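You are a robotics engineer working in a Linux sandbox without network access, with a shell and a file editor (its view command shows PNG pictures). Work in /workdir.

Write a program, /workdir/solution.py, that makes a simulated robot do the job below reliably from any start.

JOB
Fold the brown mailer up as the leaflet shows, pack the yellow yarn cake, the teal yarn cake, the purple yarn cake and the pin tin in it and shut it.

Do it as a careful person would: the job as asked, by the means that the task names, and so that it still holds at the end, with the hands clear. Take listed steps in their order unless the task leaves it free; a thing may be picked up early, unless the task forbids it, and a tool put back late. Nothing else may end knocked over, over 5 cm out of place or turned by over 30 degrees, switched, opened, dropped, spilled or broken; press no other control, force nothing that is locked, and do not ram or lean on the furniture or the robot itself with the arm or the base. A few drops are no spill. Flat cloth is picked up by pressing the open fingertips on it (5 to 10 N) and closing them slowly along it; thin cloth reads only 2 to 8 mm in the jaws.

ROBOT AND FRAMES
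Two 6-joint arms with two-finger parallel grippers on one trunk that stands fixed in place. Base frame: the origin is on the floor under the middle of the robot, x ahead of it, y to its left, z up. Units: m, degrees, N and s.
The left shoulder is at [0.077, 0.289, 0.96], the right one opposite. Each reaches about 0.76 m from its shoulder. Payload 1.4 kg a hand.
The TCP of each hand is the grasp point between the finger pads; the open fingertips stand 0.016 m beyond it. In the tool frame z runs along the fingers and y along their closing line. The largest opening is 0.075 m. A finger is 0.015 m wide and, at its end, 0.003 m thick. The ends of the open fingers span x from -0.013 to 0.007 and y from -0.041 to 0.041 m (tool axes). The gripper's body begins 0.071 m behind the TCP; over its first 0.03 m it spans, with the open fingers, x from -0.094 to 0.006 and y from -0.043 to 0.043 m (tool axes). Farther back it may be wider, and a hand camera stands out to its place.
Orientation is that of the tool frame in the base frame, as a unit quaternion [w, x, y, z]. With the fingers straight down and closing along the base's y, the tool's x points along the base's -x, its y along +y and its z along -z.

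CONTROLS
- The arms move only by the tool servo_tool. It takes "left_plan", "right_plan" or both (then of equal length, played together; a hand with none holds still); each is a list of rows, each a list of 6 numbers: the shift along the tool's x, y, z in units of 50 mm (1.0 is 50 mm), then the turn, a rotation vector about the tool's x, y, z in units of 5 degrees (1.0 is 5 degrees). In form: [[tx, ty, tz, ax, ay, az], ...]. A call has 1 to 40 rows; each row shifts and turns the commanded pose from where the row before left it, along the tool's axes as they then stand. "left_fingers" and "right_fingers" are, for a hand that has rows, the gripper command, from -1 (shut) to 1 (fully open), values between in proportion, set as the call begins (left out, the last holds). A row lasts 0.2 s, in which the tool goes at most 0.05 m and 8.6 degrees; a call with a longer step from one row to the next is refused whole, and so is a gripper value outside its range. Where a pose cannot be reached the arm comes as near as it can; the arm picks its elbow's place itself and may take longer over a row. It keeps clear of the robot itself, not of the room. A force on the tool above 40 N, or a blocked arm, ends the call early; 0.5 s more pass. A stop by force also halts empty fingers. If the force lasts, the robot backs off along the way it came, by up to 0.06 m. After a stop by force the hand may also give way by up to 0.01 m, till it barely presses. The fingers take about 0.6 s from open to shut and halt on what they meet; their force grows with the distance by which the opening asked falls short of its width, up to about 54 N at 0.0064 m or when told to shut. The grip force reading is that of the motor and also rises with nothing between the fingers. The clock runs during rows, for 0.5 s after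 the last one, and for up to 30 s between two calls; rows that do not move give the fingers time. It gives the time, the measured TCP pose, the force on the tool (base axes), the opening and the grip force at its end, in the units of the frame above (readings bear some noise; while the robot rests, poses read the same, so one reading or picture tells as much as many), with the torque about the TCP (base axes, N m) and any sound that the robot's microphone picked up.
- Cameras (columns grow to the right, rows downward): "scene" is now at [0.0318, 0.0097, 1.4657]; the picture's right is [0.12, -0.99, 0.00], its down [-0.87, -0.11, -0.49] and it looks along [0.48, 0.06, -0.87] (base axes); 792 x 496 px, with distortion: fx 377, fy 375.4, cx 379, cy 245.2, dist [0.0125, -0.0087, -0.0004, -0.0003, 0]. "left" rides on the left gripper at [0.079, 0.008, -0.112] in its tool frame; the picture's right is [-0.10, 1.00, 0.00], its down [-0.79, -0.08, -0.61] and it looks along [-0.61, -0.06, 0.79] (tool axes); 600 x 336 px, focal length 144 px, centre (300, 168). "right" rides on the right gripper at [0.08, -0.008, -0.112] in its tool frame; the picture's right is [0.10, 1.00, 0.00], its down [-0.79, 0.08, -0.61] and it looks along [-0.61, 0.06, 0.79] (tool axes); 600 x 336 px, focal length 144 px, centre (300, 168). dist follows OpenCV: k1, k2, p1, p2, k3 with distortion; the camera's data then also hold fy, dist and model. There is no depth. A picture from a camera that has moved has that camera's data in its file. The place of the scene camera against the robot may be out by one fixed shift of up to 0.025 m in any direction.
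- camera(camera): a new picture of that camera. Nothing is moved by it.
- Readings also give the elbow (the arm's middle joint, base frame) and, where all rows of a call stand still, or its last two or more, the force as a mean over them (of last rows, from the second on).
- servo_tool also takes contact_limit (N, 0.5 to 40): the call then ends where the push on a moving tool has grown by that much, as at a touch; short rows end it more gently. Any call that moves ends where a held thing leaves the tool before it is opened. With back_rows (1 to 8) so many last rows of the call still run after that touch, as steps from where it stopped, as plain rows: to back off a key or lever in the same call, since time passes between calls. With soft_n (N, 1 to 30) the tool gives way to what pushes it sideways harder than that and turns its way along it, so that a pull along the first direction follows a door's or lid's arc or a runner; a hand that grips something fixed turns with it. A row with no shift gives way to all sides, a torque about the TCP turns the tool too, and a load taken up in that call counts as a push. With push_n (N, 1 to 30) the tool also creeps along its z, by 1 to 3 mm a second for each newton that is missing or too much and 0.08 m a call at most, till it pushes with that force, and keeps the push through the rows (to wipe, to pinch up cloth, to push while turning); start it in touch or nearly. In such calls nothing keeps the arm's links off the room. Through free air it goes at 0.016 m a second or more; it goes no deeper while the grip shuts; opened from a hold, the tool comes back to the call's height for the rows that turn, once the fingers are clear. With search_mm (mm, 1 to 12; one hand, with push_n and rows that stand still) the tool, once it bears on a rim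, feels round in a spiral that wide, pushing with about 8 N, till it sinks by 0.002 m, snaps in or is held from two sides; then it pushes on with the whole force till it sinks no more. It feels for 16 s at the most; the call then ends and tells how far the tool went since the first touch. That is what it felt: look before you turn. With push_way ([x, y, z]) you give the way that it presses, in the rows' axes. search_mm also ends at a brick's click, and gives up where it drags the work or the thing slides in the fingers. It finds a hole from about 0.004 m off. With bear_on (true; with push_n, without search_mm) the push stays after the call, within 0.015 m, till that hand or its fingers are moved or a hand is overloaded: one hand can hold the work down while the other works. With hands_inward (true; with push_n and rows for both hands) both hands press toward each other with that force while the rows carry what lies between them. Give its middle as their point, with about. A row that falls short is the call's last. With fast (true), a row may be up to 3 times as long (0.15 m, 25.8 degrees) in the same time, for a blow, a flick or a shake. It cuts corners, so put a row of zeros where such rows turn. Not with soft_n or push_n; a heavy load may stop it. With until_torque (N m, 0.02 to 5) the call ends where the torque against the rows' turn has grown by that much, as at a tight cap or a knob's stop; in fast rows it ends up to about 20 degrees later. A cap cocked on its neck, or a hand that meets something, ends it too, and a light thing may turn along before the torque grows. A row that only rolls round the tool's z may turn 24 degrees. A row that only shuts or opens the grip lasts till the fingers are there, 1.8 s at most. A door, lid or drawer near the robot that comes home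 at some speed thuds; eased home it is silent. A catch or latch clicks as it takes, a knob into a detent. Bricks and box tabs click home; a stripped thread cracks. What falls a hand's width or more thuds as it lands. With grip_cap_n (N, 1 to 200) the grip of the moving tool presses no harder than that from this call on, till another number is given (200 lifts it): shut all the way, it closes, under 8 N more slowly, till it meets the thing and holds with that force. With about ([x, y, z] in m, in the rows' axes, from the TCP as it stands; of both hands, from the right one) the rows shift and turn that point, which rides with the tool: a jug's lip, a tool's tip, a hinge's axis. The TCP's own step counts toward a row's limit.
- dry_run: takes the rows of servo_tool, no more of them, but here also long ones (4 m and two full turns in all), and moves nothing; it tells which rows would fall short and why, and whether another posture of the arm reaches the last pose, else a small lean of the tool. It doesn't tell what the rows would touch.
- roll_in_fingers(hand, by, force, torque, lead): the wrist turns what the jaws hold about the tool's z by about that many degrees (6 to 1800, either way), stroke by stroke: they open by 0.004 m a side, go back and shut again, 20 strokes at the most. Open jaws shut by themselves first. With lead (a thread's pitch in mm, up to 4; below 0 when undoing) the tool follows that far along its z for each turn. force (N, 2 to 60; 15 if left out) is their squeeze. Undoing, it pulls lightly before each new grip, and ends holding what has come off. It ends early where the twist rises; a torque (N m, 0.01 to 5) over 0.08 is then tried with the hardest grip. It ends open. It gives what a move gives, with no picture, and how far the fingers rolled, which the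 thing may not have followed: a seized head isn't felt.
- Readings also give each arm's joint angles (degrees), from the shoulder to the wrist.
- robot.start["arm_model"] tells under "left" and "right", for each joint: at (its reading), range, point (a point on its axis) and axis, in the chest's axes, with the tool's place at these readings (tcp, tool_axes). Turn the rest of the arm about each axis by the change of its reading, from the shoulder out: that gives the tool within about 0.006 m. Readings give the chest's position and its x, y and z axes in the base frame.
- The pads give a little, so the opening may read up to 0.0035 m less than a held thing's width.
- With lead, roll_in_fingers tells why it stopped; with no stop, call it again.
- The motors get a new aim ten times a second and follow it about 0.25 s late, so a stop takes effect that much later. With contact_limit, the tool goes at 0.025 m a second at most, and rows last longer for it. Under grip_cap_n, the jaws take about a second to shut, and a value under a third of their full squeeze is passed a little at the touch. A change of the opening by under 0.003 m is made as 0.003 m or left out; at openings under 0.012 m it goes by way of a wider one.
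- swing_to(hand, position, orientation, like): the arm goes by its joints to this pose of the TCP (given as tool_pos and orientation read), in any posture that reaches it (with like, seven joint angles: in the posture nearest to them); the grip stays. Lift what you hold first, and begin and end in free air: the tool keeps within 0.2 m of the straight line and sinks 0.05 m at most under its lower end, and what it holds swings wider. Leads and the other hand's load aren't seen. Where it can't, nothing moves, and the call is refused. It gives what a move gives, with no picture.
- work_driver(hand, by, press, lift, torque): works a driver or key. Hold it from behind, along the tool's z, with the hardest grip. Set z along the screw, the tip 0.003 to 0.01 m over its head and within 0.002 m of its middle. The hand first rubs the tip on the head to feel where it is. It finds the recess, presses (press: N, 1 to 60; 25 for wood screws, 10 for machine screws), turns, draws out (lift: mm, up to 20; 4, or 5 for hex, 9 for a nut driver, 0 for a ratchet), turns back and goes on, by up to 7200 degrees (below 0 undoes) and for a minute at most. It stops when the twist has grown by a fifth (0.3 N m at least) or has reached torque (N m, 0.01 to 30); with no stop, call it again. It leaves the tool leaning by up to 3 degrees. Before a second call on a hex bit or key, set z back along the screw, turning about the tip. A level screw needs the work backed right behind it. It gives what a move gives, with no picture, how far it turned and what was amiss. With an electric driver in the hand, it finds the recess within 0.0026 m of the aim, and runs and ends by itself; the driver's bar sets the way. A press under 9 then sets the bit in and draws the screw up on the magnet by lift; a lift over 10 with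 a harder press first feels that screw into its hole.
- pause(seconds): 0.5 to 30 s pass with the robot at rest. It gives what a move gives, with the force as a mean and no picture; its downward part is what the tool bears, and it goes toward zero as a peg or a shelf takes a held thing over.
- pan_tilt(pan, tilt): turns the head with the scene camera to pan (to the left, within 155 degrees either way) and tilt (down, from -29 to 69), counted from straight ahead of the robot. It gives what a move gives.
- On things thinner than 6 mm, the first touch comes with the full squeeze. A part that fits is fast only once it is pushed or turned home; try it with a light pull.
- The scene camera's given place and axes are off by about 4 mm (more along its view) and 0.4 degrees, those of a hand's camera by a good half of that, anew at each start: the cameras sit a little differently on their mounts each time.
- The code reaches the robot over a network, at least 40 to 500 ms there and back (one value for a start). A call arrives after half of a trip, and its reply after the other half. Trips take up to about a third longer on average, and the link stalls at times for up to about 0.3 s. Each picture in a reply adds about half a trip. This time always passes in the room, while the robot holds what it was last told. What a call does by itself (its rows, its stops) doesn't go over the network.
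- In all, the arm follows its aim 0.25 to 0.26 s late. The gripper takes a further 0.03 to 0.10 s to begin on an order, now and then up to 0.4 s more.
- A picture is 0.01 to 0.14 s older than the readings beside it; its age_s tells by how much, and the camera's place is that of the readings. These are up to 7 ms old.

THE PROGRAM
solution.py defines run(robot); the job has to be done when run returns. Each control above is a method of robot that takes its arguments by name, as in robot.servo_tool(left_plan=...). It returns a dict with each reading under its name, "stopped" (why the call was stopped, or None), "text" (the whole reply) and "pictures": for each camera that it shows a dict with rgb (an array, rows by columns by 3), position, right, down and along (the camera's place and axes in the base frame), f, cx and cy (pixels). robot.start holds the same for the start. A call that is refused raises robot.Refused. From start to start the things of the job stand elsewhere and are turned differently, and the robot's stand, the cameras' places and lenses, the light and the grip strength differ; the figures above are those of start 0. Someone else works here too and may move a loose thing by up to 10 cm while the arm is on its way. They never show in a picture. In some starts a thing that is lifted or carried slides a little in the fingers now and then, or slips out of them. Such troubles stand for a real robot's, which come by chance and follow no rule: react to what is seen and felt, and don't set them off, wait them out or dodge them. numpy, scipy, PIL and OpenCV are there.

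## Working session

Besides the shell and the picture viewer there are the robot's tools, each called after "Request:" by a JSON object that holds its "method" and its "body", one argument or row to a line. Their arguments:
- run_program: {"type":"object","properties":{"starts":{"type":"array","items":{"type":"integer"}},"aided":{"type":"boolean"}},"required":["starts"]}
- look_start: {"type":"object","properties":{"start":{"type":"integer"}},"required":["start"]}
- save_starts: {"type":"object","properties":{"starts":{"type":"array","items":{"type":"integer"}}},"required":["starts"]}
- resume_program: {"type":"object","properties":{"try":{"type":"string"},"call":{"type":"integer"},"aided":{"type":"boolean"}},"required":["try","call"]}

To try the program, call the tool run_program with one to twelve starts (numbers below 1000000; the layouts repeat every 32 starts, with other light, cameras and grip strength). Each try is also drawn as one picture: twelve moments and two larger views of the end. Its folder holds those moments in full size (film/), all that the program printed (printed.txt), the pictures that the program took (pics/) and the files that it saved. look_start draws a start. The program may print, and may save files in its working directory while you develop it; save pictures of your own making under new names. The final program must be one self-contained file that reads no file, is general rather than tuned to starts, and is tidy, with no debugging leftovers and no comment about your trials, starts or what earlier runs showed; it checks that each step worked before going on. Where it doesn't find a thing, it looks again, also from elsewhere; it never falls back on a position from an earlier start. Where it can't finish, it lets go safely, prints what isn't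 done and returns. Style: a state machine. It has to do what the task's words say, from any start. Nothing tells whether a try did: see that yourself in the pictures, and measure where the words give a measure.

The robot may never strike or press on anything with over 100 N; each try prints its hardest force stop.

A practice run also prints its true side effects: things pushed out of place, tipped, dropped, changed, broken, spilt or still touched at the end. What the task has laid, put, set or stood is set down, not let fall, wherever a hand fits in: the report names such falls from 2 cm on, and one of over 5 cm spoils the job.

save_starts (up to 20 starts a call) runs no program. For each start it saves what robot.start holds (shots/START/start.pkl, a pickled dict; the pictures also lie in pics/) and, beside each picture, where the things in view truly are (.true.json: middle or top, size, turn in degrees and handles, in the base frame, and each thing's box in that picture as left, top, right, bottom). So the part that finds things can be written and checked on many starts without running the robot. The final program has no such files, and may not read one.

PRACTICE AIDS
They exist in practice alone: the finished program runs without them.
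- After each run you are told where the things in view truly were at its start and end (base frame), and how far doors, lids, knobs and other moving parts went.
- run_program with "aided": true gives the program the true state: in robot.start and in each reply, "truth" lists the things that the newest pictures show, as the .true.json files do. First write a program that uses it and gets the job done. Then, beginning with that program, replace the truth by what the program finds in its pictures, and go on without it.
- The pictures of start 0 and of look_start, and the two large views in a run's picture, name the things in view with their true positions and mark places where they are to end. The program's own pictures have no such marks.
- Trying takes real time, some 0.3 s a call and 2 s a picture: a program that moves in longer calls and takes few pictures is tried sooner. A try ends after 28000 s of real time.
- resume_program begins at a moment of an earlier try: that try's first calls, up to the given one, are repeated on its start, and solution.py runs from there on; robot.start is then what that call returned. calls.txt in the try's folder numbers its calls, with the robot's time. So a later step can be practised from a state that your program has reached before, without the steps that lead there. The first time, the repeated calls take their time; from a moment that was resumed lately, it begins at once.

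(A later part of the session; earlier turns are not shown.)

```bash
cd /workdir && cat src/f_fold.py
```

```text
# ---------------------------------------------------------------- folding the tray

STOP = 140  # a crease that is held here for some seconds springs back to about square
STIFF = {"front": 3.1, "back": 3.1, "lid": 2.8, "tuck": 2.6, "ear": 0.8, "wing": 1.1}  # N mm for a degree


def spring(stiffness, angle, rest=0):
    """The torque (N mm) with which a crease resists at this angle: it yields beyond some ten degrees."""
    return stiffness * max(0, min(angle - rest, 0.42 * angle + 6))


def bend(angles, name, angle, x, y, axes, rest=0, extra=0, opening=0, finger=None):
    """The aim at which a fingertip, on the outside of a panel at (x, y), holds its crease at this angle."""
    frame, shift = panel_frames({**angles, name: angle})[name]
    _, point, axis, _ = PANELS[name]
    radius = np.linalg.norm(np.cross(vec(x, y, CARD / 2) - point, axis))
    force = spring(STIFF[name.split()[-1]], angle, rest) / radius + extra
    return *touching(frame @ vec(x, y, 0) + shift, -frame[:, 2], axes, opening, finger), force * frame[:, 2]


def check_crease(rig, name, least, *guesses):
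    """Look how far a crease stays folded; it has to be at least so far."""
    angle = look(rig, *({name: guess} for guess in guesses))[name]
    if angle < least:
        raise Failure(f"the {name} stands at {angle:.0f} degrees only")


def look_held(rig, held):
    """Find the mailer while a hand holds these creases at these angles; they spring back afterwards."""
    shape = dict(rig.shape)
    look(rig, held, spread=2)
    rig.shape = shape


def pry(rig, hand, crease, outward, length, axes, tilt):
    """Raise a flap a little: one finger pins the card at its crease, the other levers its edge up.

    Tells whether the edge stayed in the fingers to the end.
    """
    hinge, span, press = np.cross(outward, UP), length + 3, 19
    level, wide = -132 / span, span + 10
    corner = UP * 6.5 * abs(axes[2, 0])
    closing = axes[:, 1] * np.sign(axes[:, 1] @ outward)

    def aim(height, angle, opening, down=0, share=0):
        lever, behind = turn(hinge * angle), 5 if opening > span else 3
        place = crease + UP * (CARD + height) - outward * behind + lever @ (corner + closing * opening / 2)
        force = -down * (UP + 0.2 * outward * bool(share))
        return place, lever @ axes, np.r_[force, np.cross(outward * span * share / 2, down * UP)]

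    work(rig, hand, aim(35, level, wide), wide, step=30)
    work(rig, hand, aim(6, level, wide), step=8)
    rig.settle([hand], 1, 3)
    work(rig, hand, [aim(0, level, wide, 4), aim(0, level, wide, 7)], step=3)
    work(rig, hand, aim(0, level, span, press, 0.6), 0, least=4, hold=6, grip_cap_n=8)
    work(rig, hand, aim(0, level + 2, span, press, 1), least=3, hold=0)
    work(rig, hand, aim(0, tilt, span, press, 1), step=8, hold=15)
    held = rig.width(hand) > length - 14
    work(rig, hand, aim(3, tilt, span), wide, least=4, grip_cap_n=200)
    lift_off(rig, hand)
    park(rig, hand)
    return held


def pry_flap(rig, hand, name, rest):
    """Lift a flap's edge off the table till it rests at about this angle, so that a finger gets under it later."""
    lean = np.interp(SIDE[hand] * rig.belief["box"][1], (-100, -30), (20, 0))
    crease, outward, length, axes, tilt = {
        "front": ((-54, 35, 0), (-1, 0, 0), 52.5, stance(hand, 0, 90, 90), 36),
        "wing": ((168, 87.2, 0), (0, 1, 0), 43.8, stance(hand, 30), 32),
        "inner": ((0, 158.1, 0), (0, 1, 0), 50.4, stance(hand, lean), 42)}[name.split()[-1]]
    if rig.shape.get(name, 0) > rest - 5:
        return
    if pry(rig, hand, sided(hand, *crease), sided(hand, *outward), length, axes, tilt):
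        look(rig, {name: rest}, spread=2.5)
    else:
        check_crease(rig, name, rest - 5, 5, 25, 55)


def raise_back(rig):
    """Scoop the lid up by its wing, which raises the back wall, and then crease that wall from behind."""
    hand, scoop = "right", stance("right", 62, 75, -15)

    def under(x, y, z):
        return touching(sided(hand, x, y, z), UP, scoop, 72, -UP)

    def lifted(angle, radius, y=64):
        return bend({}, "back", angle, 54 + radius, -y, ry(-min(0.5 * angle, 40)) @ scoop, opening=72, finger=-UP)

    def pushed(angle, radius=46, y=68, toward=90, extra=0):
        return bend({}, "back", angle, 54 + radius, -y, stance(hand, 52, toward, toward - 90), 50, extra)

    rest = rig.belief.angles()["back"]
    hold_down(rig, "left", -25, 30, stance("left", 42, 0, 90))
    if rest < 30:
        work(rig, hand, under(150, 165, 40), 72, step=30)
        work(rig, hand, under(150, 143, 0.5), step=10)
        work(rig, hand, [under(150, 110, 0.5), (*under(148, 64, 1.5), sided(hand, 0, -1.5, 0))], step=6)
        rising = (10, 92), (25, 85), (40, 78), (57, 70), (75, 65), (90, 62), (105, 62)
        work(rig, hand, [lifted(*stage) for stage in rising], step=8, hold=10)
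        work(rig, hand, [lifted(75, 65), lifted(50, 70)[:2], lifted(35, 80)[:2], lifted(35, 80, 150)[:2]], step=12)
    else:
        work(rig, hand, above(pushed(6, 95, 190, 80), 50), 0, step=30)
    work(rig, hand, pushed(6, 95, 160, 80), 0, step=12)
    work(rig, hand, [pushed(6, 95, toward=80), pushed(30, 65), pushed(55, 52)] +
         [pushed(angle) for angle in (75, 90, 105, 120, STOP)], step=10)
    work(rig, hand, pushed(STOP, extra=3), least=3, hold=30)
    work(rig, hand, [pushed(120), pushed(100)[:2], pushed(65)[:2], pushed(55, 60, 170)[:2]], step=12)
    lift_off(rig, hand)
    lift_off(rig, "left")
    park(rig, *HANDS)
    check_crease(rig, "back", 62, 75, 50, 25, 0)


def swing_front(rig):
    """Pinch the front wall and turn it about its crease, as far as the raised lid leaves room for the hand."""
    hand, rest = "right", rig.belief.angles()["front"]
    first = max(60, rest + 10)
    inward, up = ry(first) @ UP, ry(first) @ vec(-1, 0, 0)
    edge = on_panel({"front": rest}, "front", -106.5, -58)
    depth = min(22, (edge[2] - 11) / up[2])
    across = depth * np.tan((first - rest) * RAD)

    def gripping(angle):
        return on_panel({"front": angle}, "front", depth - 106.5, -58), ry(angle - 90) @ stance(hand, 35, 90, 90)

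    around, axes = edge + inward * (across / 2 + 3) - up * depth, gripping(first)[1]
    work(rig, hand, (around - axes[:, 2] * 55, axes), across + 24, step=30)
    work(rig, hand, (around, axes), step=8)
    rig.settle([hand], 2, 2)
    work(rig, hand, gripping(first), 0, least=4, hold=4, grip_cap_n=30)
    work(rig, hand, [(*gripping(angle), -UP) for angle in (80, 95, 108)], step=15, hold=20)
    work(rig, hand, [gripping(angle) for angle in (90, 65)], step=15, hold=0)
    work(rig, hand, gripping(63), 24, grip_cap_n=200)
    lift_off(rig, hand)
    park(rig, hand)
    check_crease(rig, "front", 48, 60, 30)


def crease_front(rig):
    """Press the front wall over to its stop from outside."""
    hand = "right"

    def pushed(angle, extra=0):
        axes = stance(hand, 45, np.interp(angle, (60, 100), (55, 90)), 90)
        return bend({}, "front", angle, -96, -32, axes, 55, extra)

    work(rig, hand, above(pushed(38), 50), 0, step=30)
    hold_down(rig, "left", 10, 25, stance("left", 42, 90, 90))
    work(rig, hand, pushed(38), step=10)
    work(rig, hand, [pushed(angle) for angle in (60, 80, 100, 120, STOP)], step=8)
    work(rig, hand, pushed(STOP, extra=10), least=3, hold=50)
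    work(rig, hand, [pushed(120), pushed(100)[:2], pushed(72)[:2]], step=12)
    lift_off(rig, hand)
    lift_off(rig, "left")
    park(rig, *HANDS)
    check_crease(rig, "front", 62, 80, 55)
    rig.shape["front"] = 76  # seen edge-on from the head, it shows no more than that it has passed the check


def hold_front(rig, hand):
    """Pinch the front wall and press it on the table: that holds the mailer and keeps the wall upright."""
    grip = front_grip(hand, rig.belief.angles()["front"])
    pinch(rig, hand, above(grip, 55), grip, 28, 20)
    work(rig, hand, (*front_grip(hand, 87), -8 * UP), least=3)
    look_held(rig, {"front": 87})


EAR_STANCES = {"front": (vec(38, 55, 90), vec(48, 100, 90)), "back": (vec(22, 62, -83), vec(31, 60, -74))}
EAR_APPROACHES = {"front": [(-10, 36, 38)], "back": [(12, 40, 40), (12, 32, 6), (8, 8, 2)]}
EAR_PATH = ((-26, 18), (0, 18), (30, 18), (60, 18), (90, 18), (112, 18), (STOP, 17), (115, 16), (95, 16), (62, 16))


def push_flap(rig, hand, approach, aims, seconds, closely=False):
    """Fold a small flap over with the shut fingertips and hold it there for some seconds.

    The approach counts from the first aim; the last three aims let the flap spring back.
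    """
    way = [(aims[0][0] + sided(hand, *offset), aims[0][1]) for offset in approach]
    work(rig, hand, way[0], 0, step=25, hold=1)
    work(rig, hand, way[1:] + aims[:1], step=12, hold=0)
    for stretch in aims[1:-3] if closely else [aims[1:-3]]:
        work(rig, hand, stretch, step=8, hold=0)
        if closely:
            rig.settle([hand], 3, 3)
    rig.reading = rig.robot.pause(seconds=seconds)
    work(rig, hand, aims[-3:], step=8)
    lift_off(rig, hand)


def fold_ears(rig, hand):
    """Fold both ears of one side in while the other hand holds the front wall."""
    hold_front(rig, OTHER[hand])
    for wall, way in (("back", 1), ("front", -1)):
        first, last = EAR_STANCES[wall]
        aims = [bend(rig.belief.angles(), f"{hand} {wall} ear", angle, way * (54 + height),
                     SIDE[hand] * np.interp(angle, (100, STOP), (129, 133)),
                     stance(hand, *first + (last - first) * np.clip(angle / 90, 0, 1)),
                     rest=0 if i < 7 else 80, extra=wall == "front" and angle == STOP)
                for i, (angle, height) in enumerate(EAR_PATH)]
        push_flap(rig, hand, EAR_APPROACHES[wall], aims, 5)
    park(rig, hand)
    let_go(rig, OTHER[hand])
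    rig.shape.update({"back": min(rig.shape["back"], 72), hand + " front ear": 90})
    check_crease(rig, hand + " back ear", 60, 82, 40, 0)


def rolled(hand, outer, roll):
    """The creases of a side: the outer wall's, and the two at its top, which share the roll."""
    rim = np.interp(roll, (25, 90), (0, 35))
    return {hand + " outer": outer, hand + " rim": rim, hand + " inner": roll - rim}


def side_aim(hand, outer, roll, radius, tilt, lean, opening, finger, force=0.8):
    """The aim at which one fingertip holds the side so far rolled up, bearing on its inner wall."""
    frame, shift = panel_frames(rolled(hand, outer, roll))[hand + " inner"]
    axes = rx(-SIDE[hand] * tilt) @ stance(hand, lean)
    place = frame @ sided(hand, 0, 158.1 + radius, 0) + shift
    return *touching(place, -frame[:, 2], axes, opening, sided(hand, 0, finger, 0)), force * frame[:, 2]


def raise_side(rig, hand, most):
    """Scoop a side up until its outer wall stands; it sinks back about half way."""
    def under(y, z):
        return touching(sided(hand, 0, y, z), UP, rx(-SIDE[hand] * 62) @ stance(hand, 18), 60, -UP)

    rising = (10, 22, 18), (25, 28, 18), (45, 36, 20), (68, 46, 24), (most, 56, 28)
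    hold_front(rig, OTHER[hand])
    work(rig, hand, under(228, 40), 60, step=30)
    work(rig, hand, under(222, 1.5), step=10)
    work(rig, hand, under(190, 1.5), step=6)
    work(rig, hand, [side_aim(hand, outer, roll, 30, 62, lean, 60, 1) for outer, roll, lean in rising], step=8, hold=20)
    work(rig, hand, [side_aim(hand, outer, roll, 30, 62, 28, 60, 1, 0) for outer, roll in ((68, 46), (50, 38), (30, 30))],
         step=10)
    lift_off(rig, hand)
    park(rig, hand)
    let_go(rig, OTHER[hand])
    rig.shape[hand + " inner"] = 20
    check_crease(rig, hand + " outer", 32, 47, 20, 0)


def ear_grip(hand, back, ear=90):
    """The pose in which the fingers pinch a folded back ear."""
    name = hand + " back ear"
    frame, shift = panel_frames({"back": back, name: ear})[name]
    square = panel_frames({"back": 90, name: 90})[name][0]
    return frame @ sided(hand, 84, 123, CARD / 2) + shift, frame @ square.T @ stance(hand, 48)


def hold_back_ear(rig, hand):
    """Pinch a back ear, which lets the hand hold the mailer down and draw the back wall upright."""
    angles = rig.belief.angles()
    grip = ear_grip(hand, angles["back"], angles[hand + " back ear"])
    pinch(rig, hand, above(grip, 60), grip, 30, 20)
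    work(rig, hand, (*ear_grip(hand, 78), -7 * UP), least=3)
    look_held(rig, {"back": 78, hand + " back ear": 90})


def hold_side(rig, hand):
    """Pinch a finished side wall and press it on the table."""
    grip = sided(hand, -7, 94.8, 41), stance(hand, 57)
    pinch(rig, hand, (grip[0] + vec(-8, 0, 80), grip[1]), grip, 30, 15, 10)
    work(rig, hand, (*grip, -7 * UP), least=3)
    look(rig)


ROLL = [  # the outer wall's angle, the roll, the hand's tilt and lean, its opening
    [(40, 24, 50, 36, 48), (57, 24, 48, 38, 48), (75, 28, 42, 40, 48), (88, 45, 36, 42, 48), (89, 70, 30, 42, 48),
     (90, 92, 22, 42, 48), (90, 108, 15, 42, 48)],
    [(90, 130, 8, 42, 40)], [(90, 148, 3, 42, 31)]]
TWISTS = (10, 1000), (17, 1500), (24, 1800), (32, 2000)  # the pinch's turn, and its torque (N mm)


def twist_aim(hand, twist, down, torque):
    """The aim of a pinch on the doubled side wall that is turned inwards by this angle.

    The outer pad bears on the wall's top while the inner fingertip drags the inner wall down.
    """
    sine, cosine, thick = np.sin(twist * RAD), np.cos(twist * RAD), 9.8
    axes = rx(SIDE[hand] * twist) @ stance(hand, 38)
    depth = (22 + thick * sine) / cosine
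    opening = thick * cosine + depth * sine
    place = sided(hand, 0, 99.7 - thick, 57.6 - depth) + sided(hand, 0, cosine, sine) * opening / 2
    return place, axes, vec(0, 0, -down, SIDE[hand] * torque, 0, 0)


def roll_side(rig, hand, first):
    """Roll an inner wall over the ears, pinch the doubled wall and twist it till the tabs click into the floor.

    A second grip and twist then drives them all the way in.
    """
    holder, clicks = OTHER[hand], rig.clicks
    (hold_back_ear if first else hold_side)(rig, holder)
    start = side_aim(hand, 25, 24, 37, 50, 36, 48, -1)[:2]
    work(rig, hand, above(start, 60), 48, step=30)
    work(rig, hand, start, step=15)
    for stage in ROLL:
        work(rig, hand, [side_aim(hand, outer, roll, 37, tilt, lean, opening, -1, 2 if 40 < roll < 120 else 1)
                         for outer, roll, tilt, lean, opening in stage], stage[-1][4], step=8, hold=3)
        if first and stage is ROLL[0]:
            work(rig, holder, (*ear_grip(holder, 89), -7 * UP), least=3)
    for grip in range(3):
        if grip > 1 and rig.clicks > clicks:
            break
        work(rig, hand, twist_aim(hand, 5, 2, 0), 22, least=4, hold=3, grip_cap_n=200)
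        work(rig, hand, twist_aim(hand, 5, 6, 400), 0, hold=8)
        if not grip:
            let_go(rig, holder)
        work(rig, hand, [twist_aim(hand, twist, 12, torque) for twist, torque in TWISTS], least=3, hold=8 if grip else 25)
        work(rig, hand, twist_aim(hand, 26, 6, 600), 0, least=4, hold=3, grip_cap_n=15)
        work(rig, hand, twist_aim(hand, 10, 2, 0), 0, least=4, hold=1)
    work(rig, hand, twist_aim(hand, 5, 0, 0), 34, least=3, hold=1, grip_cap_n=200)
    lift_off(rig, hand)
    park(rig, hand)
    square = {"front", "back", *(f"{hand} {name}" for name in ("front ear", "back ear", "outer", "rim", "inner"))}
    angles = look(rig, dict.fromkeys(square - rig.locked, 90), rolled(hand, 60, 100), rolled(hand, 48, 24), spread=6)
    if rig.clicks == clicks or angles[hand + " outer"] < 78:
        raise Failure(f"the tabs of the {hand} wall did not click into the floor")
    rig.locked |= square
```

```bash
cd /workdir && cat src/c_motion.py src/d_hands.py src/d_looks.py
```

```text
# ---------------------------------------------------------------- moving the arms

FRICTION = vec(0.42, 0.22, 0.3, 0.72, 0.7, 0.77)       # how far each joint rests behind its command when idle
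GEAR_LOSS = 0.15                                       # and how much farther for each degree of strain
WEIGHT = vec(0, 36, 26, 4.3, 4.3, 0)                   # what each joint carries (N)
SAG = vec(0, 0.014, 0.055, 0.05, 0.14, 0)              # the share of it that the motors do not make up for
MOST_STRAIN, MOST_LAG = 15.0, 100.0                    # an arm that lags much more counts as blocked
BACKLASH = vec(0.2, 0.06, 0.02, 0.07, 0.1, 0.06)       # how far each link rests behind its motor
STIFFNESS = vec(80, 80, 80, 10, 10, 10) * 1000 * RAD   # N mm for a degree


def matrix_of(quaternion):
    return Rotation.from_quat(np.roll(quaternion, -1)).as_matrix()


def wrench(push=()):
    return np.r_[push, np.zeros(6)][:6]


def friction(hand, joints, strain):
    """For each joint, the dead band about its command and the sag under the arm's weight (degrees)."""
    _, frame, places, ways = chain(hand, joints)
    levers = jacobian(places[5] + 50 * frame[:, 2], places, ways)[2] / RAD
    levers[1] = 0.6 * levers[1] + 0.4 * jacobian((places[2] + places[3]) / 2, places, ways)[2, 1] / RAD
    carried = WEIGHT * levers / STIFFNESS
    return FRICTION + GEAR_LOSS * np.abs(carried + strain), SAG * carried


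class Rig:
    """The robot, driven in true coordinates: it makes up for the arms' errors and their joints' friction."""

    def __init__(self, robot):
        self.robot = robot
        self.belief = Belief()
        self.reading = robot.start
        self.clicks = 0
        self.site = None
        self.head = None
        self.seen = None
        self.shape = {}
        self.locked = set()
        self.carried = None
        self.command = {hand: self.read_joints(hand) for hand in HANDS}
        self.exact = dict.fromkeys(HANDS, False)
        self.way = {hand: np.zeros(6) for hand in HANDS}
        self.strain = {hand: np.zeros(6) for hand in HANDS}
        self.goal = {hand: None for hand in HANDS}
        self.push = {hand: np.zeros(6) for hand in HANDS}

    def read_tool(self, hand):
        return np.array(self.reading[hand + "_tool_pos"]) * 1000, matrix_of(self.reading[hand + "_orientation"])

    def read_joints(self, hand):
        """The joint readings, sharpened with the finer reading of the tool's place."""
        joints = np.delete(np.array(self.reading[hand + "_joint angles"], float), 2)
        at, _, places, ways = chain(hand, joints)
        slope = jacobian(at, places, ways)[:3]
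        return joints + slope.T @ np.linalg.solve(slope @ slope.T + 8 * np.eye(3), self.read_tool(hand)[0] - at)

    def joints(self, hand):
        return self.read_joints(hand) - BACKLASH * self.way[hand]

    def tip(self, hand):
        """The true pose of the point midway between the fingers' ends."""
        place, axes = chain(hand, self.joints(hand), self.belief[hand])[:2]
        return place + axes @ TIP, axes

    def width(self, hand):
        return self.reading[hand + "_width"] * 1000

    def solve(self, hand, pose, seed=None):
        return solve_arm(hand, pose, seed, self.belief[hand])

    def view(self, name):
        view = View(name, self.robot.camera(camera=name)["pictures"][name])
        if name in HANDS:
            view.read_tool, view.joints = self.read_tool(name), self.joints(name)
        return view

    def fill(self, commands):
        """The commands with further rows put in wherever a step would be too long."""
        rows = {hand: [self.command[hand]] for hand in commands}
        for targets in zip(*commands.values()):
            steps = [(chain(hand, rows[hand][-1]), chain(hand, target)) for hand, target in zip(commands, targets)]
            parts = int(np.ceil(max(max(np.linalg.norm(b[0] - a[0]) / 42, np.linalg.norm(rotvec(a[1].T @ b[1])) / 7.6, 1)
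                                    for a, b in steps)))
            for hand, target in zip(commands, targets):
                rows[hand] += list(np.linspace(rows[hand][-1], target, parts + 1)[1:])
        return rows

    def send(self, commands, openings=None, **options):
        """Play rows of commanded joint angles, as many for each hand.

        A stop sets both arms' commands back to where the arms are.  Unless a thing is being carried, the
        stop that reports a thing leaving the fingers is only card giving way, and the rows go on.
        """
        options.update({hand + "_fingers": float(np.clip(width / 37.5 - 1, -1, 1))
                        for hand, width in (openings or {}).items()})
        for _ in range(12):
            rows = self.fill(commands)
            for hand in rows:
                poses = [chain(hand, joints)[:2] for joints in rows[hand][:41]]
                options[hand + "_plan"] = [np.r_[a[1].T @ (b[0] - a[0]) / 50, rotvec(a[1].T @ b[1]) / 5].tolist()
                                           for a, b in zip(poses, poses[1:])]
            self.reading = self.robot.servo_tool(**options)
            self.clicks += self.reading["text"].count("click")
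            stop, played = self.reading["stopped"], len(poses) - 1
            holding = {hand: self.command[hand] for hand in HANDS if stop and hand not in rows and self.push[hand].any()}
            self.command.update({hand: rows[hand][played] for hand in rows})
            for hand in HANDS if stop else rows if "out of reach" in self.reading["text"] else ():
                self.command[hand], self.exact[hand] = self.read_joints(hand), False
            if stop and (self.carried or "left the tool" not in stop):
                raise Failure(stop)
            if stop:
                played = int(re.search(r"row (\d+)|$", stop)[1] or played) - 1
            commands = {hand: rows[hand][played + 1:] for hand in rows}
            count = len(next(iter(commands.values())))
            if not count:
                return
            commands.update({hand: [command] * count for hand, command in holding.items()})
        raise Failure("the arms were stopped again and again")

    def swing(self, hand, pose):
        """Go by the joints to a pose in free air, after which the arm's command is known exactly."""
        joints = solve_arm(hand, pose)[0]
        self.reading = self.robot.swing_to(hand=hand, position=((pose[0] - pose[1] @ TIP) / 1000).tolist(),
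                                           orientation=np.roll(Rotation.from_matrix(pose[1]).as_quat(), 1).tolist())
        self.command[hand], self.exact[hand] = joints, True
        self.way[hand] = np.clip((joints - self.read_joints(hand)) / FRICTION, -1, 1)
        self.goal[hand], self.push[hand], self.strain[hand] = None, np.zeros(6), np.zeros(6)

    def lead(self, hand, aims):
        """Commands under which the joints, for all their friction, follow the aims and push as asked."""
        now, way, before, rows = self.joints(hand), self.way[hand], self.strain[hand], []
        for *pose, push in aims:
            joints, miss = self.solve(hand, pose, now)
            if miss > 7:
                raise Failure(f"the {hand} hand cannot reach {np.round(pose[0])}")
            _, _, places, ways = chain(hand, joints)
            slope = jacobian(pose[0], places, ways)
            strain = slope.T @ (push / vec(RAD, RAD, RAD, 1, 1, 1)) / STIFFNESS
            strain /= max(1, np.abs(strain).max() / MOST_STRAIN, np.linalg.norm(slope[:3] @ strain) / MOST_LAG)
            way = np.clip(way + (joints - now + strain - before) / 0.2, -1, 1)
            band, sag = friction(hand, joints, strain)
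            rows.append(joints + (BACKLASH + band) * way + sag + strain)
            now, before = joints, strain
        self.way[hand], self.strain[hand] = way, before
        return rows

    def move(self, paths, openings=None, step=12.0, hold=2, least=1, **options):
        """Take the fingertips through aims (as many for each hand), at most step mm to a row.

        An aim is a place, tool axes and, if the hand is to push there, a force or a wrench.
        """
        aims = {}
        for hand, path in paths.items():
            aims[hand] = [(*(self.goal[hand] or self.tip(hand)), self.push[hand])]
            aims[hand] += [(*aim[:2], wrench(*aim[2:])) for aim in (path if isinstance(path, list) else [path])]
        rows = {hand: [] for hand in aims}
        for pairs in zip(*(zip(path, path[1:]) for path in aims.values())):
            parts = int(np.ceil(max(max(np.linalg.norm(b[0] - a[0]) / step, least,
                                        np.linalg.norm(rotvec(a[1].T @ b[1])) / min(7, step / 2.5)) for a, b in pairs)))
            for hand, (a, b) in zip(aims, pairs):
                rows[hand] += [(*blend(a, b, k), a[2] + (b[2] - a[2]) * k) for k in np.arange(1, parts + 1) / parts]
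        commands = {hand: self.lead(hand, rows[hand]) for hand in aims}
        for hand in aims:
            commands[hand] += commands[hand][-1:] * hold
            self.goal[hand], self.push[hand] = rows[hand][-1][:2], rows[hand][-1][2]
        self.send(commands, openings, **options)

    def miss(self, hand):
        """From the fingertips to their goal."""
        return self.goal[hand][0] - self.tip(hand)[0]

    def settle(self, hands, tolerance=1.0, tries=4):
        """Nudge the joints until the fingertips are on their goals."""
        for _ in range(tries):
            commands = {}
            for hand in hands:
                place, axes = self.tip(hand)
                miss = np.r_[self.goal[hand][0] - place, rotvec(self.goal[hand][1] @ axes.T)]
                if np.linalg.norm(miss[:3]) < tolerance:
                    continue
                slope = jacobian(place, *chain(hand, self.joints(hand))[2:]) * vec(1, 1, 1, .3, .3, .3)[:, None]
                miss[3:] *= 0.3
                step = np.linalg.solve(slope.T @ slope + 0.02 * np.eye(6), slope.T @ miss)
                way = np.clip(self.way[hand] + step / 0.1, -1, 1)
                band = friction(hand, self.joints(hand), self.strain[hand])[0]
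                command = self.command[hand] + step + (band + BACKLASH) * (way - self.way[hand]) * 0.9
                commands[hand], self.way[hand] = [command] * 2, way
            if not commands:
                return
            self.send(commands)


# ---------------------------------------------------------------- ways of using the hands

def stance(hand, lean=0, toward=0, heading=0):
    """Tool axes in the box frame.

    The hand leans towards the robot (toward = 0) or its own side (90).  The fingers close from left
    to right (heading = 0) or from front to back (90, their broad side turned to the other hand).
    """
    mirror = np.diag([1.0, -SIDE[hand], 1.0])
    return mirror @ rz(toward) @ ry(-lean) @ rz(heading - toward) @ mirror @ DOWN


def sided(hand, x, y, z):
    """A point or direction, its y counted towards the hand's own side."""
    return vec(x, SIDE[hand] * y, z)


def above(pose, height):
    return pose[0] + UP * height, pose[1]


def touching(point, normal, axes, opening=0, finger=None):
    """The pose in which a fingertip just touches a surface at this point.

    Of open fingers it is the one that lies in the direction given as finger.
    """
    x, y, _ = axes.T @ normal
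    if finger is None:
        return point + normal * (6.5 * abs(x) + 3 * abs(y)), axes
    closing = axes[:, 1] * np.sign(axes[:, 1] @ finger)
    return point + normal * (6.5 * abs(x) + 1.5 * abs(y)) - closing * (opening / 2 + 1.5), axes


def placed(rig, aims):
    """Aims in the box frame, turned into the base frame."""
    origin, frame = rig.belief.box()
    return [(origin + frame @ place, frame @ axes, (wrench(*push).reshape(2, 3) @ frame.T).ravel())
            for place, axes, *push in (aims if isinstance(aims, list) else [aims])]


def work(rig, hand, aims, opening=None, **options):
    """Move one hand through aims given in the box frame."""
    rig.move({hand: placed(rig, aims)}, None if opening is None else {hand: opening}, **options)


def reaches(rig, hand, poses):
    """Whether the hand gets to all these poses without stretching or folding its arm to the utmost."""
    return all(miss < 1 and 42 < joints[2] < 165 for joints, miss in (rig.solve(hand, pose) for pose in poses))


def parking(hand):
    return sided(hand, 270, 400, 950), DOWN


def park(rig, *hands):
    """Take the hands aside, out of the head camera's way."""
    rig.move({hand: parking(hand) for hand in hands}, step=40, hold=0)
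    for hand in hands:
        if not rig.exact[hand]:
            rig.swing(hand, parking(hand))


def lift_off(rig, hand, distance=70):
    """Take the push off and draw the fingers back the way they point, unless that leads to the robot's body."""
    place, axes = rig.goal[hand]
    away = 1.2 * UP if axes[0, 2] > 0.8 else unit(UP - axes[:, 2])
    rig.move({hand: [(place, axes), (place + UP * 8, axes), (place + away * distance, axes)]}, step=15, least=2, hold=0)


def let_go(rig, hand, opening=30):
    """Take the push off, open the fingers, draw them back and park the hand."""
    rig.move({hand: rig.tip(hand)}, least=3, hold=1)
    rig.move({hand: rig.goal[hand]}, {hand: opening}, hold=3, grip_cap_n=200)
    lift_off(rig, hand)
    park(rig, hand)


def hold_down(rig, hand, x, y, axes):
    """Pin the card to the table with the shut fingertips."""
    pose = touching(sided(hand, x, y, CARD), UP, axes)
    work(rig, hand, above(pose, 25), 0, step=30)
    work(rig, hand, above(pose, 1), step=8, hold=1)
    work(rig, hand, (*pose, -18 * UP), least=4)


def pinch(rig, hand, approach, grip, opening, force, thickness=CARD):
    """Lower the open fingers astride a wall and shut them on it."""
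    work(rig, hand, approach, opening, step=30)
    work(rig, hand, grip, step=10)
    rig.settle([hand], 1.2, 3)
    work(rig, hand, grip, 0, hold=7, grip_cap_n=force)
    if not thickness / 2 < rig.width(hand) < thickness + 5:
        raise Failure(f"the {hand} hand did not get hold of the card")


# ---------------------------------------------------------------- looking

GAZES = [((20, 110, 110), rz(-30)), ((70, 40, 60), ry(-25) @ rz(-70)), ((-20, 30, 55), rx(-30) @ rz(-90)),
         ((30, 140, 55), rx(-30)), ((60, 20, 55), rx(-25) @ ry(-20) @ rz(20)), ((-20, 60, 60), ry(15) @ rz(-20))]
HEAD_POSES = ((0, 62), (0, 50), (-22, 62), (22, 62))


def glances(rig):
    """Pictures of the head camera from one pose of the head after another; the first is its usual one."""
    for pan, tilt in HEAD_POSES:
        if rig.head != (pan, tilt):
            rig.reading, rig.head = rig.robot.pan_tilt(pan=pan, tilt=tilt), (pan, tilt)
        yield rig.view("scene")


def overviews(rig):
    """Pictures of the hands' cameras from above their own halves of the table."""
    for x, hand in itertools.product((330, 430), HANDS):
        rig.move({hand: (sided(hand, x, 270, 900), stance(hand, 15))}, step=30, hold=3)
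        view = rig.view(hand)
        park(rig, hand)
        yield view


def look(rig, *guesses, spread=10):
    """Find the mailer anew, since it may have been moved.

    Each guess holds angles that creases may now have; where the outline leaves it open, the first one stands.
    """
    guesses = guesses or ({},)
    for count, view in enumerate(glances(rig)):
        trials = []
        for guess in guesses:
            trials.append(rig.belief.copy())
            trials[-1].reset(WHERE["box"], rig.belief["box"], (3, 3, 1))
            trials[-1].expect({**dict.fromkeys(CREASES, 0), **rig.shape}, 3 if rig.shape else 0.01)
            trials[-1].expect(dict.fromkeys(rig.locked, 90), 0.1)
            trials[-1].expect(guess, spread)
        *place, yaw = rig.belief["box"]
        reach, turned = (300, 88) if count else (140, 32)
        match = match_mailer(view, trials[0], place, (reach, reach), yaw + np.arange(-turned, turned + 1, 4))
        if np.any(np.abs(match - rig.belief["box"]) > (9, 9, 5)):
            for trial in trials[:]:
                trials.append(trial.copy())
                trials[-1].reset(WHERE["box"], match, (8, 8, 3))
        shares = [trial.update(view, gauge=False) + 0.01 * (i == 0) for i, trial in enumerate(trials)]
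        if max(shares) > 0.4:
            best = int(np.argmax(shares))
            rig.belief, rig.seen, angles = trials[best], view, trials[best].angles()
            rig.shape.update({name: angles[name] for name in guesses[best % len(guesses)]})
            return angles
    raise Failure("the mailer is not to be seen")


def look_from_side(rig, *guesses):
    """As look, and then along the lid's creases with a hand's camera, since the head sees too little of them."""
    look(rig, *guesses)
    for hand in HANDS[::-1]:
        pose = placed(rig, (sided(hand, 80, 290, 70), stance(hand, 25, 40, 40)))[0][:2]
        if rig.site.headroom(pose) < 0 or not reaches(rig, hand, [pose]):
            continue
        rig.move({hand: pose}, step=30, hold=3)
        view, trials = rig.view(hand), [rig.belief.copy() for _ in guesses]
        park(rig, hand)
        for trial, guess in zip(trials, guesses):
            trial.reset(WHERE["box"], trial["box"], (3, 3, 1))
            trial.expect(guess, 8)
        shares = [trial.update(view, gauge=False) + 0.01 * (i == 0) for i, trial in enumerate(trials)]
        if max(shares) > 0.4:
            rig.shape.update({name: trials[np.argmax(shares)].angles()[name] for name in guesses[0]})
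            return rig.shape
    raise Failure("the mailer is not to be seen from its side")


def survey(rig):
    """Find the flat blank wherever it lies, the table's edges and the leaflet."""
    park(rig, *HANDS)
    for view in glances(rig):
        belief = rig.belief.copy()
        belief.reset(WHERE["box"], HANDY, (100, 100, 30))
        belief.reset(WHERE["box"], match_mailer(view, belief, (420, -50), (240, 320), range(-180, 180, 4)), (20, 20, 4))
        if belief.update(view) > 0.4 and (leaflet := find_leaflet(view, belief)):
            rig.belief, rig.site = belief, Site(belief["table"][0], find_table(view, belief), leaflet)
            return
    raise Failure("the blank and the leaflet are not to be seen")


def gaze_poses(rig, hand):
    """Poses over the flat blank that bend the arm in many ways, within its reach and clear of the leaflet."""
    origin, frame = rig.belief.box()
    anchor, mirror = origin + frame @ vec(50, 0, 0) - vec(50, 0, 0), np.diag([1.0, SIDE[hand], 1.0])
    anchor[0] = np.clip(anchor[0], 330, 400)
    for _ in range(20):
        poses = [(anchor + mirror @ place, mirror @ axes @ mirror @ DOWN) for place, axes in GAZES]
        if min(rig.site.off_leaflet(place + HULL @ axes.T).min() for place, axes in poses) < 25:
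            anchor[0] -= 12
        elif reaches(rig, hand, poses):
            return poses
        else:
            anchor += sided(hand, -3, 15, 0)
    raise Failure(f"the {hand} hand has no room to look at the blank")


def calibrate(rig):
    """Look at the flat blank with all three cameras, which shows the arms' and the cameras' errors."""
    look(rig)
    belief = rig.belief.copy()
    belief.reset(WHERE["box"], belief["box"], (25, 25, 3))
    belief.update(rig.seen)
    for hand in HANDS:
        fitted = 0
        for pose in gaze_poses(rig, hand):
            rig.move({hand: pose}, {hand: 0}, step=30, hold=3)
            trial = belief.copy()
            if trial.update(rig.view(hand)) > 0.45:
                belief, fitted = trial, fitted + 1
        park(rig, hand)
        if fitted < 4:
            raise Failure(f"the {hand} hand's camera did not make out the blank")
    before, rig.belief = rig.belief, belief
    try:
        place = belief["box"]
        look(rig)
        if np.any(np.abs(rig.belief["box"] - place) > (4, 4, 1.5)):
            raise Failure("the blank was moved while the arms were gauged")
    except Failure:
        rig.belief = before
        raise
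    leaflet = find_leaflet(rig.seen, rig.belief)
    if leaflet is not None:
        rig.site = Site(rig.belief["table"][0], find_table(rig.seen, rig.belief), leaflet)
```

```bash
cd /workdir && cat src/e_table.py
```

```text
# ---------------------------------------------------------------- the table and what stands on it

# Areas in the box frame (x from, x to, y from, y to) for each stage of the mailer: its own, and with what
# the hands need low down.
FLAT, RAISED, LOCKED = STAGES = range(3)
TRAY_AREA = [(-107, 107, -144, 144), (-54, 54, -212, 212)]
BLANK_AREA = TRAY_AREA + [(107, 205, -131, 131), (107, 258, -85, 85)]
AREAS = BLANK_AREA, TRAY_AREA, [(-56, 56, -102, 180)]
ROOMS = (BLANK_AREA + [(-10, 35, -228, 228), (107, 230, -283, 0), (-125, -107, -64, 37)],
         TRAY_AREA + [(-68, 91, -315, 315), (-191, -107, -117, 0), (54, 190, -195, 195)],
         [(-68, 75, -260, 315), (-195, -54, -120, -70)])
TOLERANCES = (7, 9, 3), (10, 18, 5), (6, 15, 4)
HANDY = vec(390, -20, 0)   # the mailer's place (x, y, yaw) at which both hands reach all of it best
PIVOT = vec(45, 0, 0)      # the point of the blank about which it turns in the least room
TRUNK = vec(155, 880)      # the robot's own body reaches so far forward and so high
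HULL = vec(*[(x, y, z) for x in (-94, 7) for y in (-47, 47) for z in (-71, -111)],
           *[(102, y, z) for y in (-22, 22) for z in (-125, -153)],
           *[(x, y, -190) for x in (-86, -2) for y in (-42, 42)])  # corners of the hand, from the fingertips


def seen_from(places, points):
    """Points of the table in the box frame, for each of these places of the mailer."""
    places, points = np.reshape(places, (-1, 1, 3)), np.asarray(points)
    local = (points[..., 0] - places[..., 0] + 1j * (points[..., 1] - places[..., 1])) * np.exp(-1j * RAD * places[..., 2])
    return local.real, local.imag


def apart(points, places, areas):
    """How far each point is from the nearest of the areas, with the mailer at any of the places (below 0: inside)."""
    x, y = seen_from(places, points)
    beyond = np.array([(np.maximum(x0 - x, x - x1), np.maximum(y0 - y, y - y1)) for x0, x1, y0, y1 in areas])
    return (np.linalg.norm(np.maximum(beyond, 0), axis=1) + np.minimum(beyond.max(1), 0)).min((0, 1))


class Site:
    """The table's edges, the leaflet that leans back on its stand, and where the things to be packed stand."""

    def __init__(self, table, edges, leaflet):
        self.table = table
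        self.front, self.right = edges
        self.corner, self.axes = leaflet[0], rz(leaflet[1])
        self.things = {}
        self.packed = []
        self.places = self.work_place(FLAT), self.work_place(RAISED), HANDY + (13, 0, 0)

    def inland(self, points):
        return np.minimum(points[..., 0] - self.front, points[..., 1] - self.right)

    def off_leaflet(self, points):
        depth, width, height = np.moveaxis((points - self.corner) @ self.axes, -1, 0)
        return np.maximum((0.7 * height - depth) / 1.22, -width)

    def stand(self):
        """Points along the two sides of the leaflet's stand that face the work."""
        steps = np.arange(0, 300, 20)[:, None]
        return self.corner + np.r_[steps * self.axes[:, 1], steps[:10] * self.axes[:, 0]]

    def others(self, name=None):
        return np.array([foot for other, foot in self.things.items() if other != name] + [vec(0, 0, 0)])

    def headroom(self, pose):
        """How far the hand keeps from the leaflet and the robot's body."""
        hull = pose[0] + HULL @ pose[1].T
        return min(self.off_leaflet(np.r_[hull, [pose[0]]]).min(), (hull[:, ::2] - TRUNK).max(1).min() - 20)

    def work_place(self, stage):
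        """The handiest place for the mailer at which it, and the left hand behind it, keep off the leaflet."""
        xs, ys = (range(350, 401, 5), range(-130, -19, 5)) if stage == FLAT else (range(380, 401, 2), [HANDY[1]])
        areas = BLANK_AREA if stage == FLAT else TRAY_AREA + [(0, 80, 0, 300)]

        def cost(place):
            crowding = max(0, 12 - apart(self.stand(), place, areas).min()) + max(0, self.front + 66 - place[0])
            return np.abs(place - HANDY) @ (1, 0.7, 0) + 20 * crowding

        return min((vec(x, y, 0) for x in xs for y in ys), key=cost)

    def route(self, start, goal, areas):
        """One or two legs, each a row of places, that lead the mailer round the leaflet to its goal."""
        first, last = (vec(x, y, wrap(yaw)) + rz(yaw) @ PIVOT for x, y, yaw in (start, goal))
        trunk = vec(*[(TRUNK[0] + 15, y) for y in range(-450, 300, 30)])
        gap = min(11, apart(self.stand(), [start, goal], areas).min()) - 3

        def legs(*bends):
            ways = [np.linspace(a, b, 9) for a, b in zip((first, *bends), (*bends, last))]
            return [way - [rz(yaw) @ PIVOT for yaw in way[:, 2]] for way in ways]

        def cost(route):
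            places = np.concatenate(route)
            return (np.linalg.norm(np.diff(places, axis=0) * (1, 1, 2), axis=1).sum() + 40 * len(route)
                    + 40 * max(0, gap - apart(self.stand(), places, areas).min())
                    + 3 * max(0, -apart(trunk, places[2:], areas).min())
                    + 60 * np.sum(apart(self.others(), places, areas) < RADIUS + 8))

        return min([legs()] + [legs(vec(x, y, yaw)) for x in range(360, 481, 20) for y in range(-220, 61, 20)
                               for yaw in np.linspace(first[2], last[2], 5)], key=cost)


# ---------------------------------------------------------------- carrying things

LEAN = 25  # a thing is held with the hand leaning so far, as it has to lean over the tray's wall


def around(foot, name, axes, up=UP):
    """The pose in which the fingers' ends lie along the upper part of a round thing that stands at foot."""
    return foot + up * max(THINGS[name][0] - 9, 13) + axes[:, 2] * 8, axes


def in_tray(rig, foot):
    return "left rim" in rig.locked and apart([foot], rig.belief["box"], [(-45, 45, -80, 80)])[0] < 0


def tray_grip(rig, hand, name, slot):
    """The grip on a thing at this place of the tray: the hand keeps off the lid by tipping what is near it."""
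    tip = ry(np.interp(slot[0], (-20, -3, 20), (0, -10, -18)))
    foot = vec(*slot, CARD + RADIUS * abs(tip[2, 0]))
    return placed(rig, around(foot, name, tip @ stance(hand, LEAN, 90, 90), tip[:, 2]))[0][:2]


def best_grip(rig, hand, name, foot, lean=LEAN):
    """The grip on a thing at this place that keeps clear of its neighbours, the leaflet and the robot, or None."""
    def merit(toward):
        place, axes = grip = around(foot, name, stance(hand, lean, toward, toward))
        fingers = place + vec(*[(x, y, z) for x, z in ((0, 0), (-25, -22), (-45, -45)) for y in (-38, 38)]) @ axes.T
        offsets = fingers[:, None] - rig.site.others(name)
        neighbours = np.maximum(np.linalg.norm(offsets[..., :2], axis=-1) - RADIUS - 7, offsets[..., 2] - 30).min()
        return min(neighbours, rig.site.headroom(grip), rig.site.headroom(above(grip, 60)), 15) - 0.03 * abs(toward - 50)

    if in_tray(rig, foot):
        return tray_grip(rig, hand, name, np.ravel(seen_from(rig.belief["box"], [foot])))
    for toward in sorted(range(-60, 151, 15), key=merit, reverse=True):
        grip = around(foot, name, stance(hand, lean, toward, toward))
        if merit(toward) > -2 and reaches(rig, hand, [grip, above(grip, 60)]):
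            return grip
    return None


def nearer_hand(foot):
    return "left" if foot[1] > 0 else "right"


def free_spot(rig, hand, name, room, lean):
    """The nearest place out of the way at which this hand can set a thing down and pack it from later, or None."""
    site, source = rig.site, rig.site.things[name]
    spots = vec(*[(x, y, site.table) for x in range(240, 641, 10) for y in range(-480, 501, 10)])
    spots = spots[(site.inland(spots) > 30) & (site.off_leaflet(spots) > 45) & (room(spots) > RADIUS + 14)
                  & (np.linalg.norm(spots[:, None] - site.others(name), axis=-1).min(1) > 70)
                  & (SIDE[hand] * spots[:, 1] > 0)]
    order = np.argsort(np.linalg.norm(spots - source, axis=1) + np.abs(spots[:, 0] - 400) / 3 - 3 * np.minimum(room(spots), 55))
    for spot in spots[order[:60]]:
        if all(best_grip(rig, hand, name, spot, angle) for angle in {lean, LEAN}):
            return spot
    return None


def locate(rig, *names):
    """Find these things anywhere on the table: with the head camera, and failing that with the hands' cameras."""
    missing = set(names)
    for view in itertools.chain(glances(rig), overviews(rig)) if missing else ():
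        for name in sorted(missing):
            foot = find_thing(view, rig.belief, rig.site, name)
            if foot is not None:
                rig.site.things[name] = foot
                missing.remove(name)
        if not missing:
            break
    if missing:
        raise Failure(f"the {min(missing)} is not to be seen")


def take(rig, hand, name, lean=LEAN):
    """Hover over a thing, see with the hand's camera that it is still there, and grip it."""
    site = rig.site
    expected = site.things.pop(name)
    for height in (70, 55, 85, 70):
        grip = best_grip(rig, hand, name, expected, lean)
        if grip is None:
            raise Failure(f"the {hand} hand cannot get at the {name}")
        rig.move({hand: above(grip, height)}, {hand: 54 if in_tray(rig, expected) else 70}, step=30, hold=3, grip_cap_n=200)
        foot = find_thing(rig.view(hand), rig.belief, site, name, expected, (130, 130))
        if foot is not None and np.linalg.norm(foot - expected) < 12:
            break
        expected = expected if foot is None else foot
    else:
        raise Failure(f"the {name} was not where the hand went for it")
    grip = grip[0] + foot - expected, grip[1]
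    rig.move({hand: [above(grip, 40), grip]}, step=10)
    rig.settle([hand], 1.5, 2)
    rig.move({hand: grip}, {hand: 0}, hold=8, grip_cap_n=6)
    if not holds(rig, hand):
        raise Failure(f"the fingers did not get hold of the {name}")
    site.things[name], rig.carried = foot, (hand, name, grip)
    return grip


def holds(rig, hand):
    return 22 < rig.width(hand) < 52


def haul(rig, path, **options):
    """Move the hand that carries a thing, and make sure that it still has it."""
    hand, name, _ = rig.carried
    rig.move({hand: path}, **options)
    if not holds(rig, hand):
        raise Failure(f"the {name} slipped from the fingers")


def low_way(rig, goal):
    """Poses that take the carried thing to just above the goal, no higher than the things on the way call for."""
    _, name, grip = rig.carried
    line = np.linspace(grip[0], goal[0], 30)[:, None, :2]
    height = 10 if np.linalg.norm(line - rig.site.others(name)[:, :2], axis=-1).min() > 62 else 40
    return [above(grip, height), above(goal, height)]


def set_down(rig, pose, spare=18):
    """Lower the carried thing until it stands, open the fingers by so much and raise them."""
    hand = rig.carried[0]
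    haul(rig, [above(pose, 2), (*pose, -0.8 * UP)], step=8, least=2)
    rig.carried = None
    rig.move({hand: pose}, {hand: rig.width(hand) + spare}, hold=3, grip_cap_n=200)
    rig.move({hand: above(pose, 60)}, step=15, hold=0)


def put_aside(rig, name, room):
    """Carry a thing out of the way; where its own side of the table has no room, pass it to the other hand."""
    site, hand = rig.site, nearer_hand(rig.site.things[name])
    for hand in (hand, OTHER[hand]):
        lean = next((lean for lean in (LEAN, 35, 45, 15) if best_grip(rig, hand, name, site.things[name], lean)), None)
        if lean is not None:
            break
    else:
        raise Failure(f"neither hand can get at the {name}")
    spot = free_spot(rig, hand, name, room, lean)
    if spot is None:
        spot = passing_spot(rig, hand, name, lean)
    goal = best_grip(rig, hand, name, spot, lean)
    take(rig, hand, name, lean)
    haul(rig, low_way(rig, goal), step=20)
    set_down(rig, goal)
    site.things[name] = spot
    park(rig, hand)


def passing_spot(rig, hand, name, lean):
    """A place just over the table's middle, on the flat blank if need be, that both hands reach."""
    site = rig.site
    for x in (400, 340, 460):
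        spot = sided(hand, x, -20, site.table)
        spot[2] += CARD * (apart([spot], rig.belief["box"], BLANK_AREA)[0] < RADIUS / 2)
        if (not rig.shape and np.linalg.norm(site.others(name) - spot, axis=1).min() > 70
                and best_grip(rig, hand, name, spot, lean) and best_grip(rig, OTHER[hand], name, spot)):
            return spot
    raise Failure(f"there is no room to put the {name} aside")


# ---------------------------------------------------------------- sliding the mailer

DRAG, GIVE = 2.3, 5  # the force (N) that slides the pressed card, and how far the fingers move before it does
INNER_GRIPS = [(x, s * y) for x, y in ((0, 125), (80, 115), (0, 55), (160, 45), (235, 50)) for s in (1, -1)]
EDGE_GRIPS = [(x, s * y) for x, y in ((0, 180), (-80, 115), (165, 100)) for s in (1, -1)]


def pressing(rig, hand, grip, places, stances):
    """Poses in which the shut fingers ride on this point of the mailer through these places, or None."""
    points = [vec(x, y, rig.site.table + CARD) + rz(yaw) @ vec(*grip, 0) for x, y, yaw in places]
    for axes in stances if rig.site.inland(np.array(points)).min() > 10 else ():
        poses = [touching(point, UP, axes) for point in points]
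        if min(map(rig.site.headroom, poses)) > 0 and reaches(rig, hand, [above(poses[0], 50), poses[-1], above(poses[-1], 50)]):
            return poses
    return None


def sliding_paths(rig, places):
    """For each hand a path on the mailer: far apart on the blank, on the floor once the back wall stands."""
    options, walled = {}, rig.shape.get("back", 0) > 10
    for hand in HANDS:
        if walled:
            grips, stances = [(-5, SIDE[hand] * 66)], [rz(places[0][2]) @ stance(hand, 33, 90, 90)]
        else:
            grips = INNER_GRIPS + ([] if rig.shape else EDGE_GRIPS)
            stances = stance(hand, 15, 90), stance(hand, 25, 45), stance(hand, 35, 45)
        options[hand] = [path for grip in grips if (path := pressing(rig, hand, grip, places, stances))]

    def merit(pair):
        left, right = (np.array([pose[0] for pose in path]) for path in pair)
        awkward = sum(np.abs(path[:, 0] - 400).max() for path in (left, right)) + np.abs(left + right)[:, 1].max()
        return min(np.linalg.norm(left[0] - right[0]), 260) - awkward / 4 - 20 * max(0, 140 - (left - right)[:, 1].min())

    pairs = list(itertools.product(options["left"], options["right"]))
    if not pairs or not walled and merit(max(pairs, key=merit)) < 0:
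        return None
    return dict(zip(HANDS, max(pairs, key=merit)))


def slide(rig, leg):
    """Press both hands on the mailer and take it along this leg, as far as they can follow it in one stroke."""
    for count in (9, 7, 5, 3):
        places = leg[:count:2]
        if (count == 3 or abs(places[-1][2] - places[0][2]) < 50) and (paths := sliding_paths(rig, places)):
            break
    else:
        raise Failure("the hands cannot get at the mailer to slide it")
    press, level = -8 * UP, vec(1, 1, 0)
    rig.move({hand: above(paths[hand][0], 50) for hand in HANDS}, dict.fromkeys(HANDS, 0), step=30, grip_cap_n=200)
    rig.move({hand: [above(paths[hand][0], 1), (*paths[hand][0], press)] for hand in HANDS}, step=10, least=3, hold=1)
    landed, pull = {hand: rig.miss(hand) * level for hand in HANDS}, dict.fromkeys(HANDS, 0)
    for i in range(1, len(places)):
        aims = {}
        for hand in HANDS:
            way = paths[hand][i][0] - paths[hand][i - 1][0]
            way /= max(np.linalg.norm(way), 2)
            aims[hand] = paths[hand][i][0] + GIVE * way, paths[hand][i][1], press + DRAG * way + pull[hand]
        rig.move(aims, step=10, least=3, hold=1)
        pull = {hand: np.clip(pull[hand] + (rig.miss(hand) * level - landed[hand]) / 20, -2, 2) for hand in HANDS}
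    rig.move({hand: [rig.tip(hand), above(rig.tip(hand), 70)] for hand in HANDS}, step=20, least=2, hold=0)
    park(rig, *HANDS)
    rig.belief.reset(WHERE["box"], places[-1], 1)


def front_grip(hand, angle):
    """The pose in which the fingers pinch the raised front wall."""
    return on_panel({"front": angle}, "front", -84, SIDE[hand] * 38), ry(angle - 90) @ stance(hand, 35, 90, 90)


def tow(rig, leg):
    """Pinch the raised front wall and lead the mailer along this leg."""
    for hand in HANDS[::1 if leg[0][1] > HANDY[1] else -1]:
        place, axes = grip = front_grip(hand, rig.belief.angles()["front"])
        path = [(vec(x, y, rig.site.table) + rz(yaw) @ place, rz(yaw) @ axes) for x, y, yaw in leg]
        if reaches(rig, hand, [above(path[0], 55), *path[::4]]):
            break
    else:
        raise Failure("the hands cannot get at the mailer to move it")
    pinch(rig, hand, above(grip, 55), grip, 28, 20)
    rig.move({hand: path[1:]}, step=10)
    rig.settle([hand], 1.5, 3)
    let_go(rig, hand)
    rig.belief.reset(WHERE["box"], leg[-1], 1)


def arrange(rig, stage):
    """Get the mailer to its work place, with the things out of its way and out of the hands' way."""
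    site, areas, goal = rig.site, AREAS[stage], rig.site.places[stage]
    tolerance = TOLERANCES[max(stage, bool(rig.shape))]
    for _ in range(16):
        look(rig)
        for name in site.things:
            foot = find_thing(rig.seen, rig.belief, site, name, site.things[name], (130, 130))
            site.things[name] = site.things[name] if foot is None else foot
        locate(rig, *set(THINGS) - set(site.things) - set(site.packed))
        place = rig.belief["box"] * (1, 1, 0) + (0, 0, wrap(rig.belief["box"][2]))
        legs = site.route(place, goal, areas) if np.any(np.abs(place - goal) > tolerance) else []
        if len(legs) > 1 and np.all(np.abs(legs[0][-1] - place) < (12, 12, 4)):
            del legs[0]

        def room(points):
            return np.min([apart(points, np.concatenate([[place], *legs]), areas),
                           *(apart(points, site.places[later], ROOMS[later]) for later in STAGES[stage:])], axis=0)

        blocking = [name for name, foot in site.things.items() if room([foot])[0] < RADIUS + 5 and not in_tray(rig, foot)]
        if blocking:
            put_aside(rig, min(blocking, key=lambda name: room([site.things[name]])[0]), room)
        elif legs:
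            (tow if rig.shape.get("front", 0) > 45 else slide)(rig, legs[0])
        else:
            return
    raise Failure("the mailer does not get to its work place")
```

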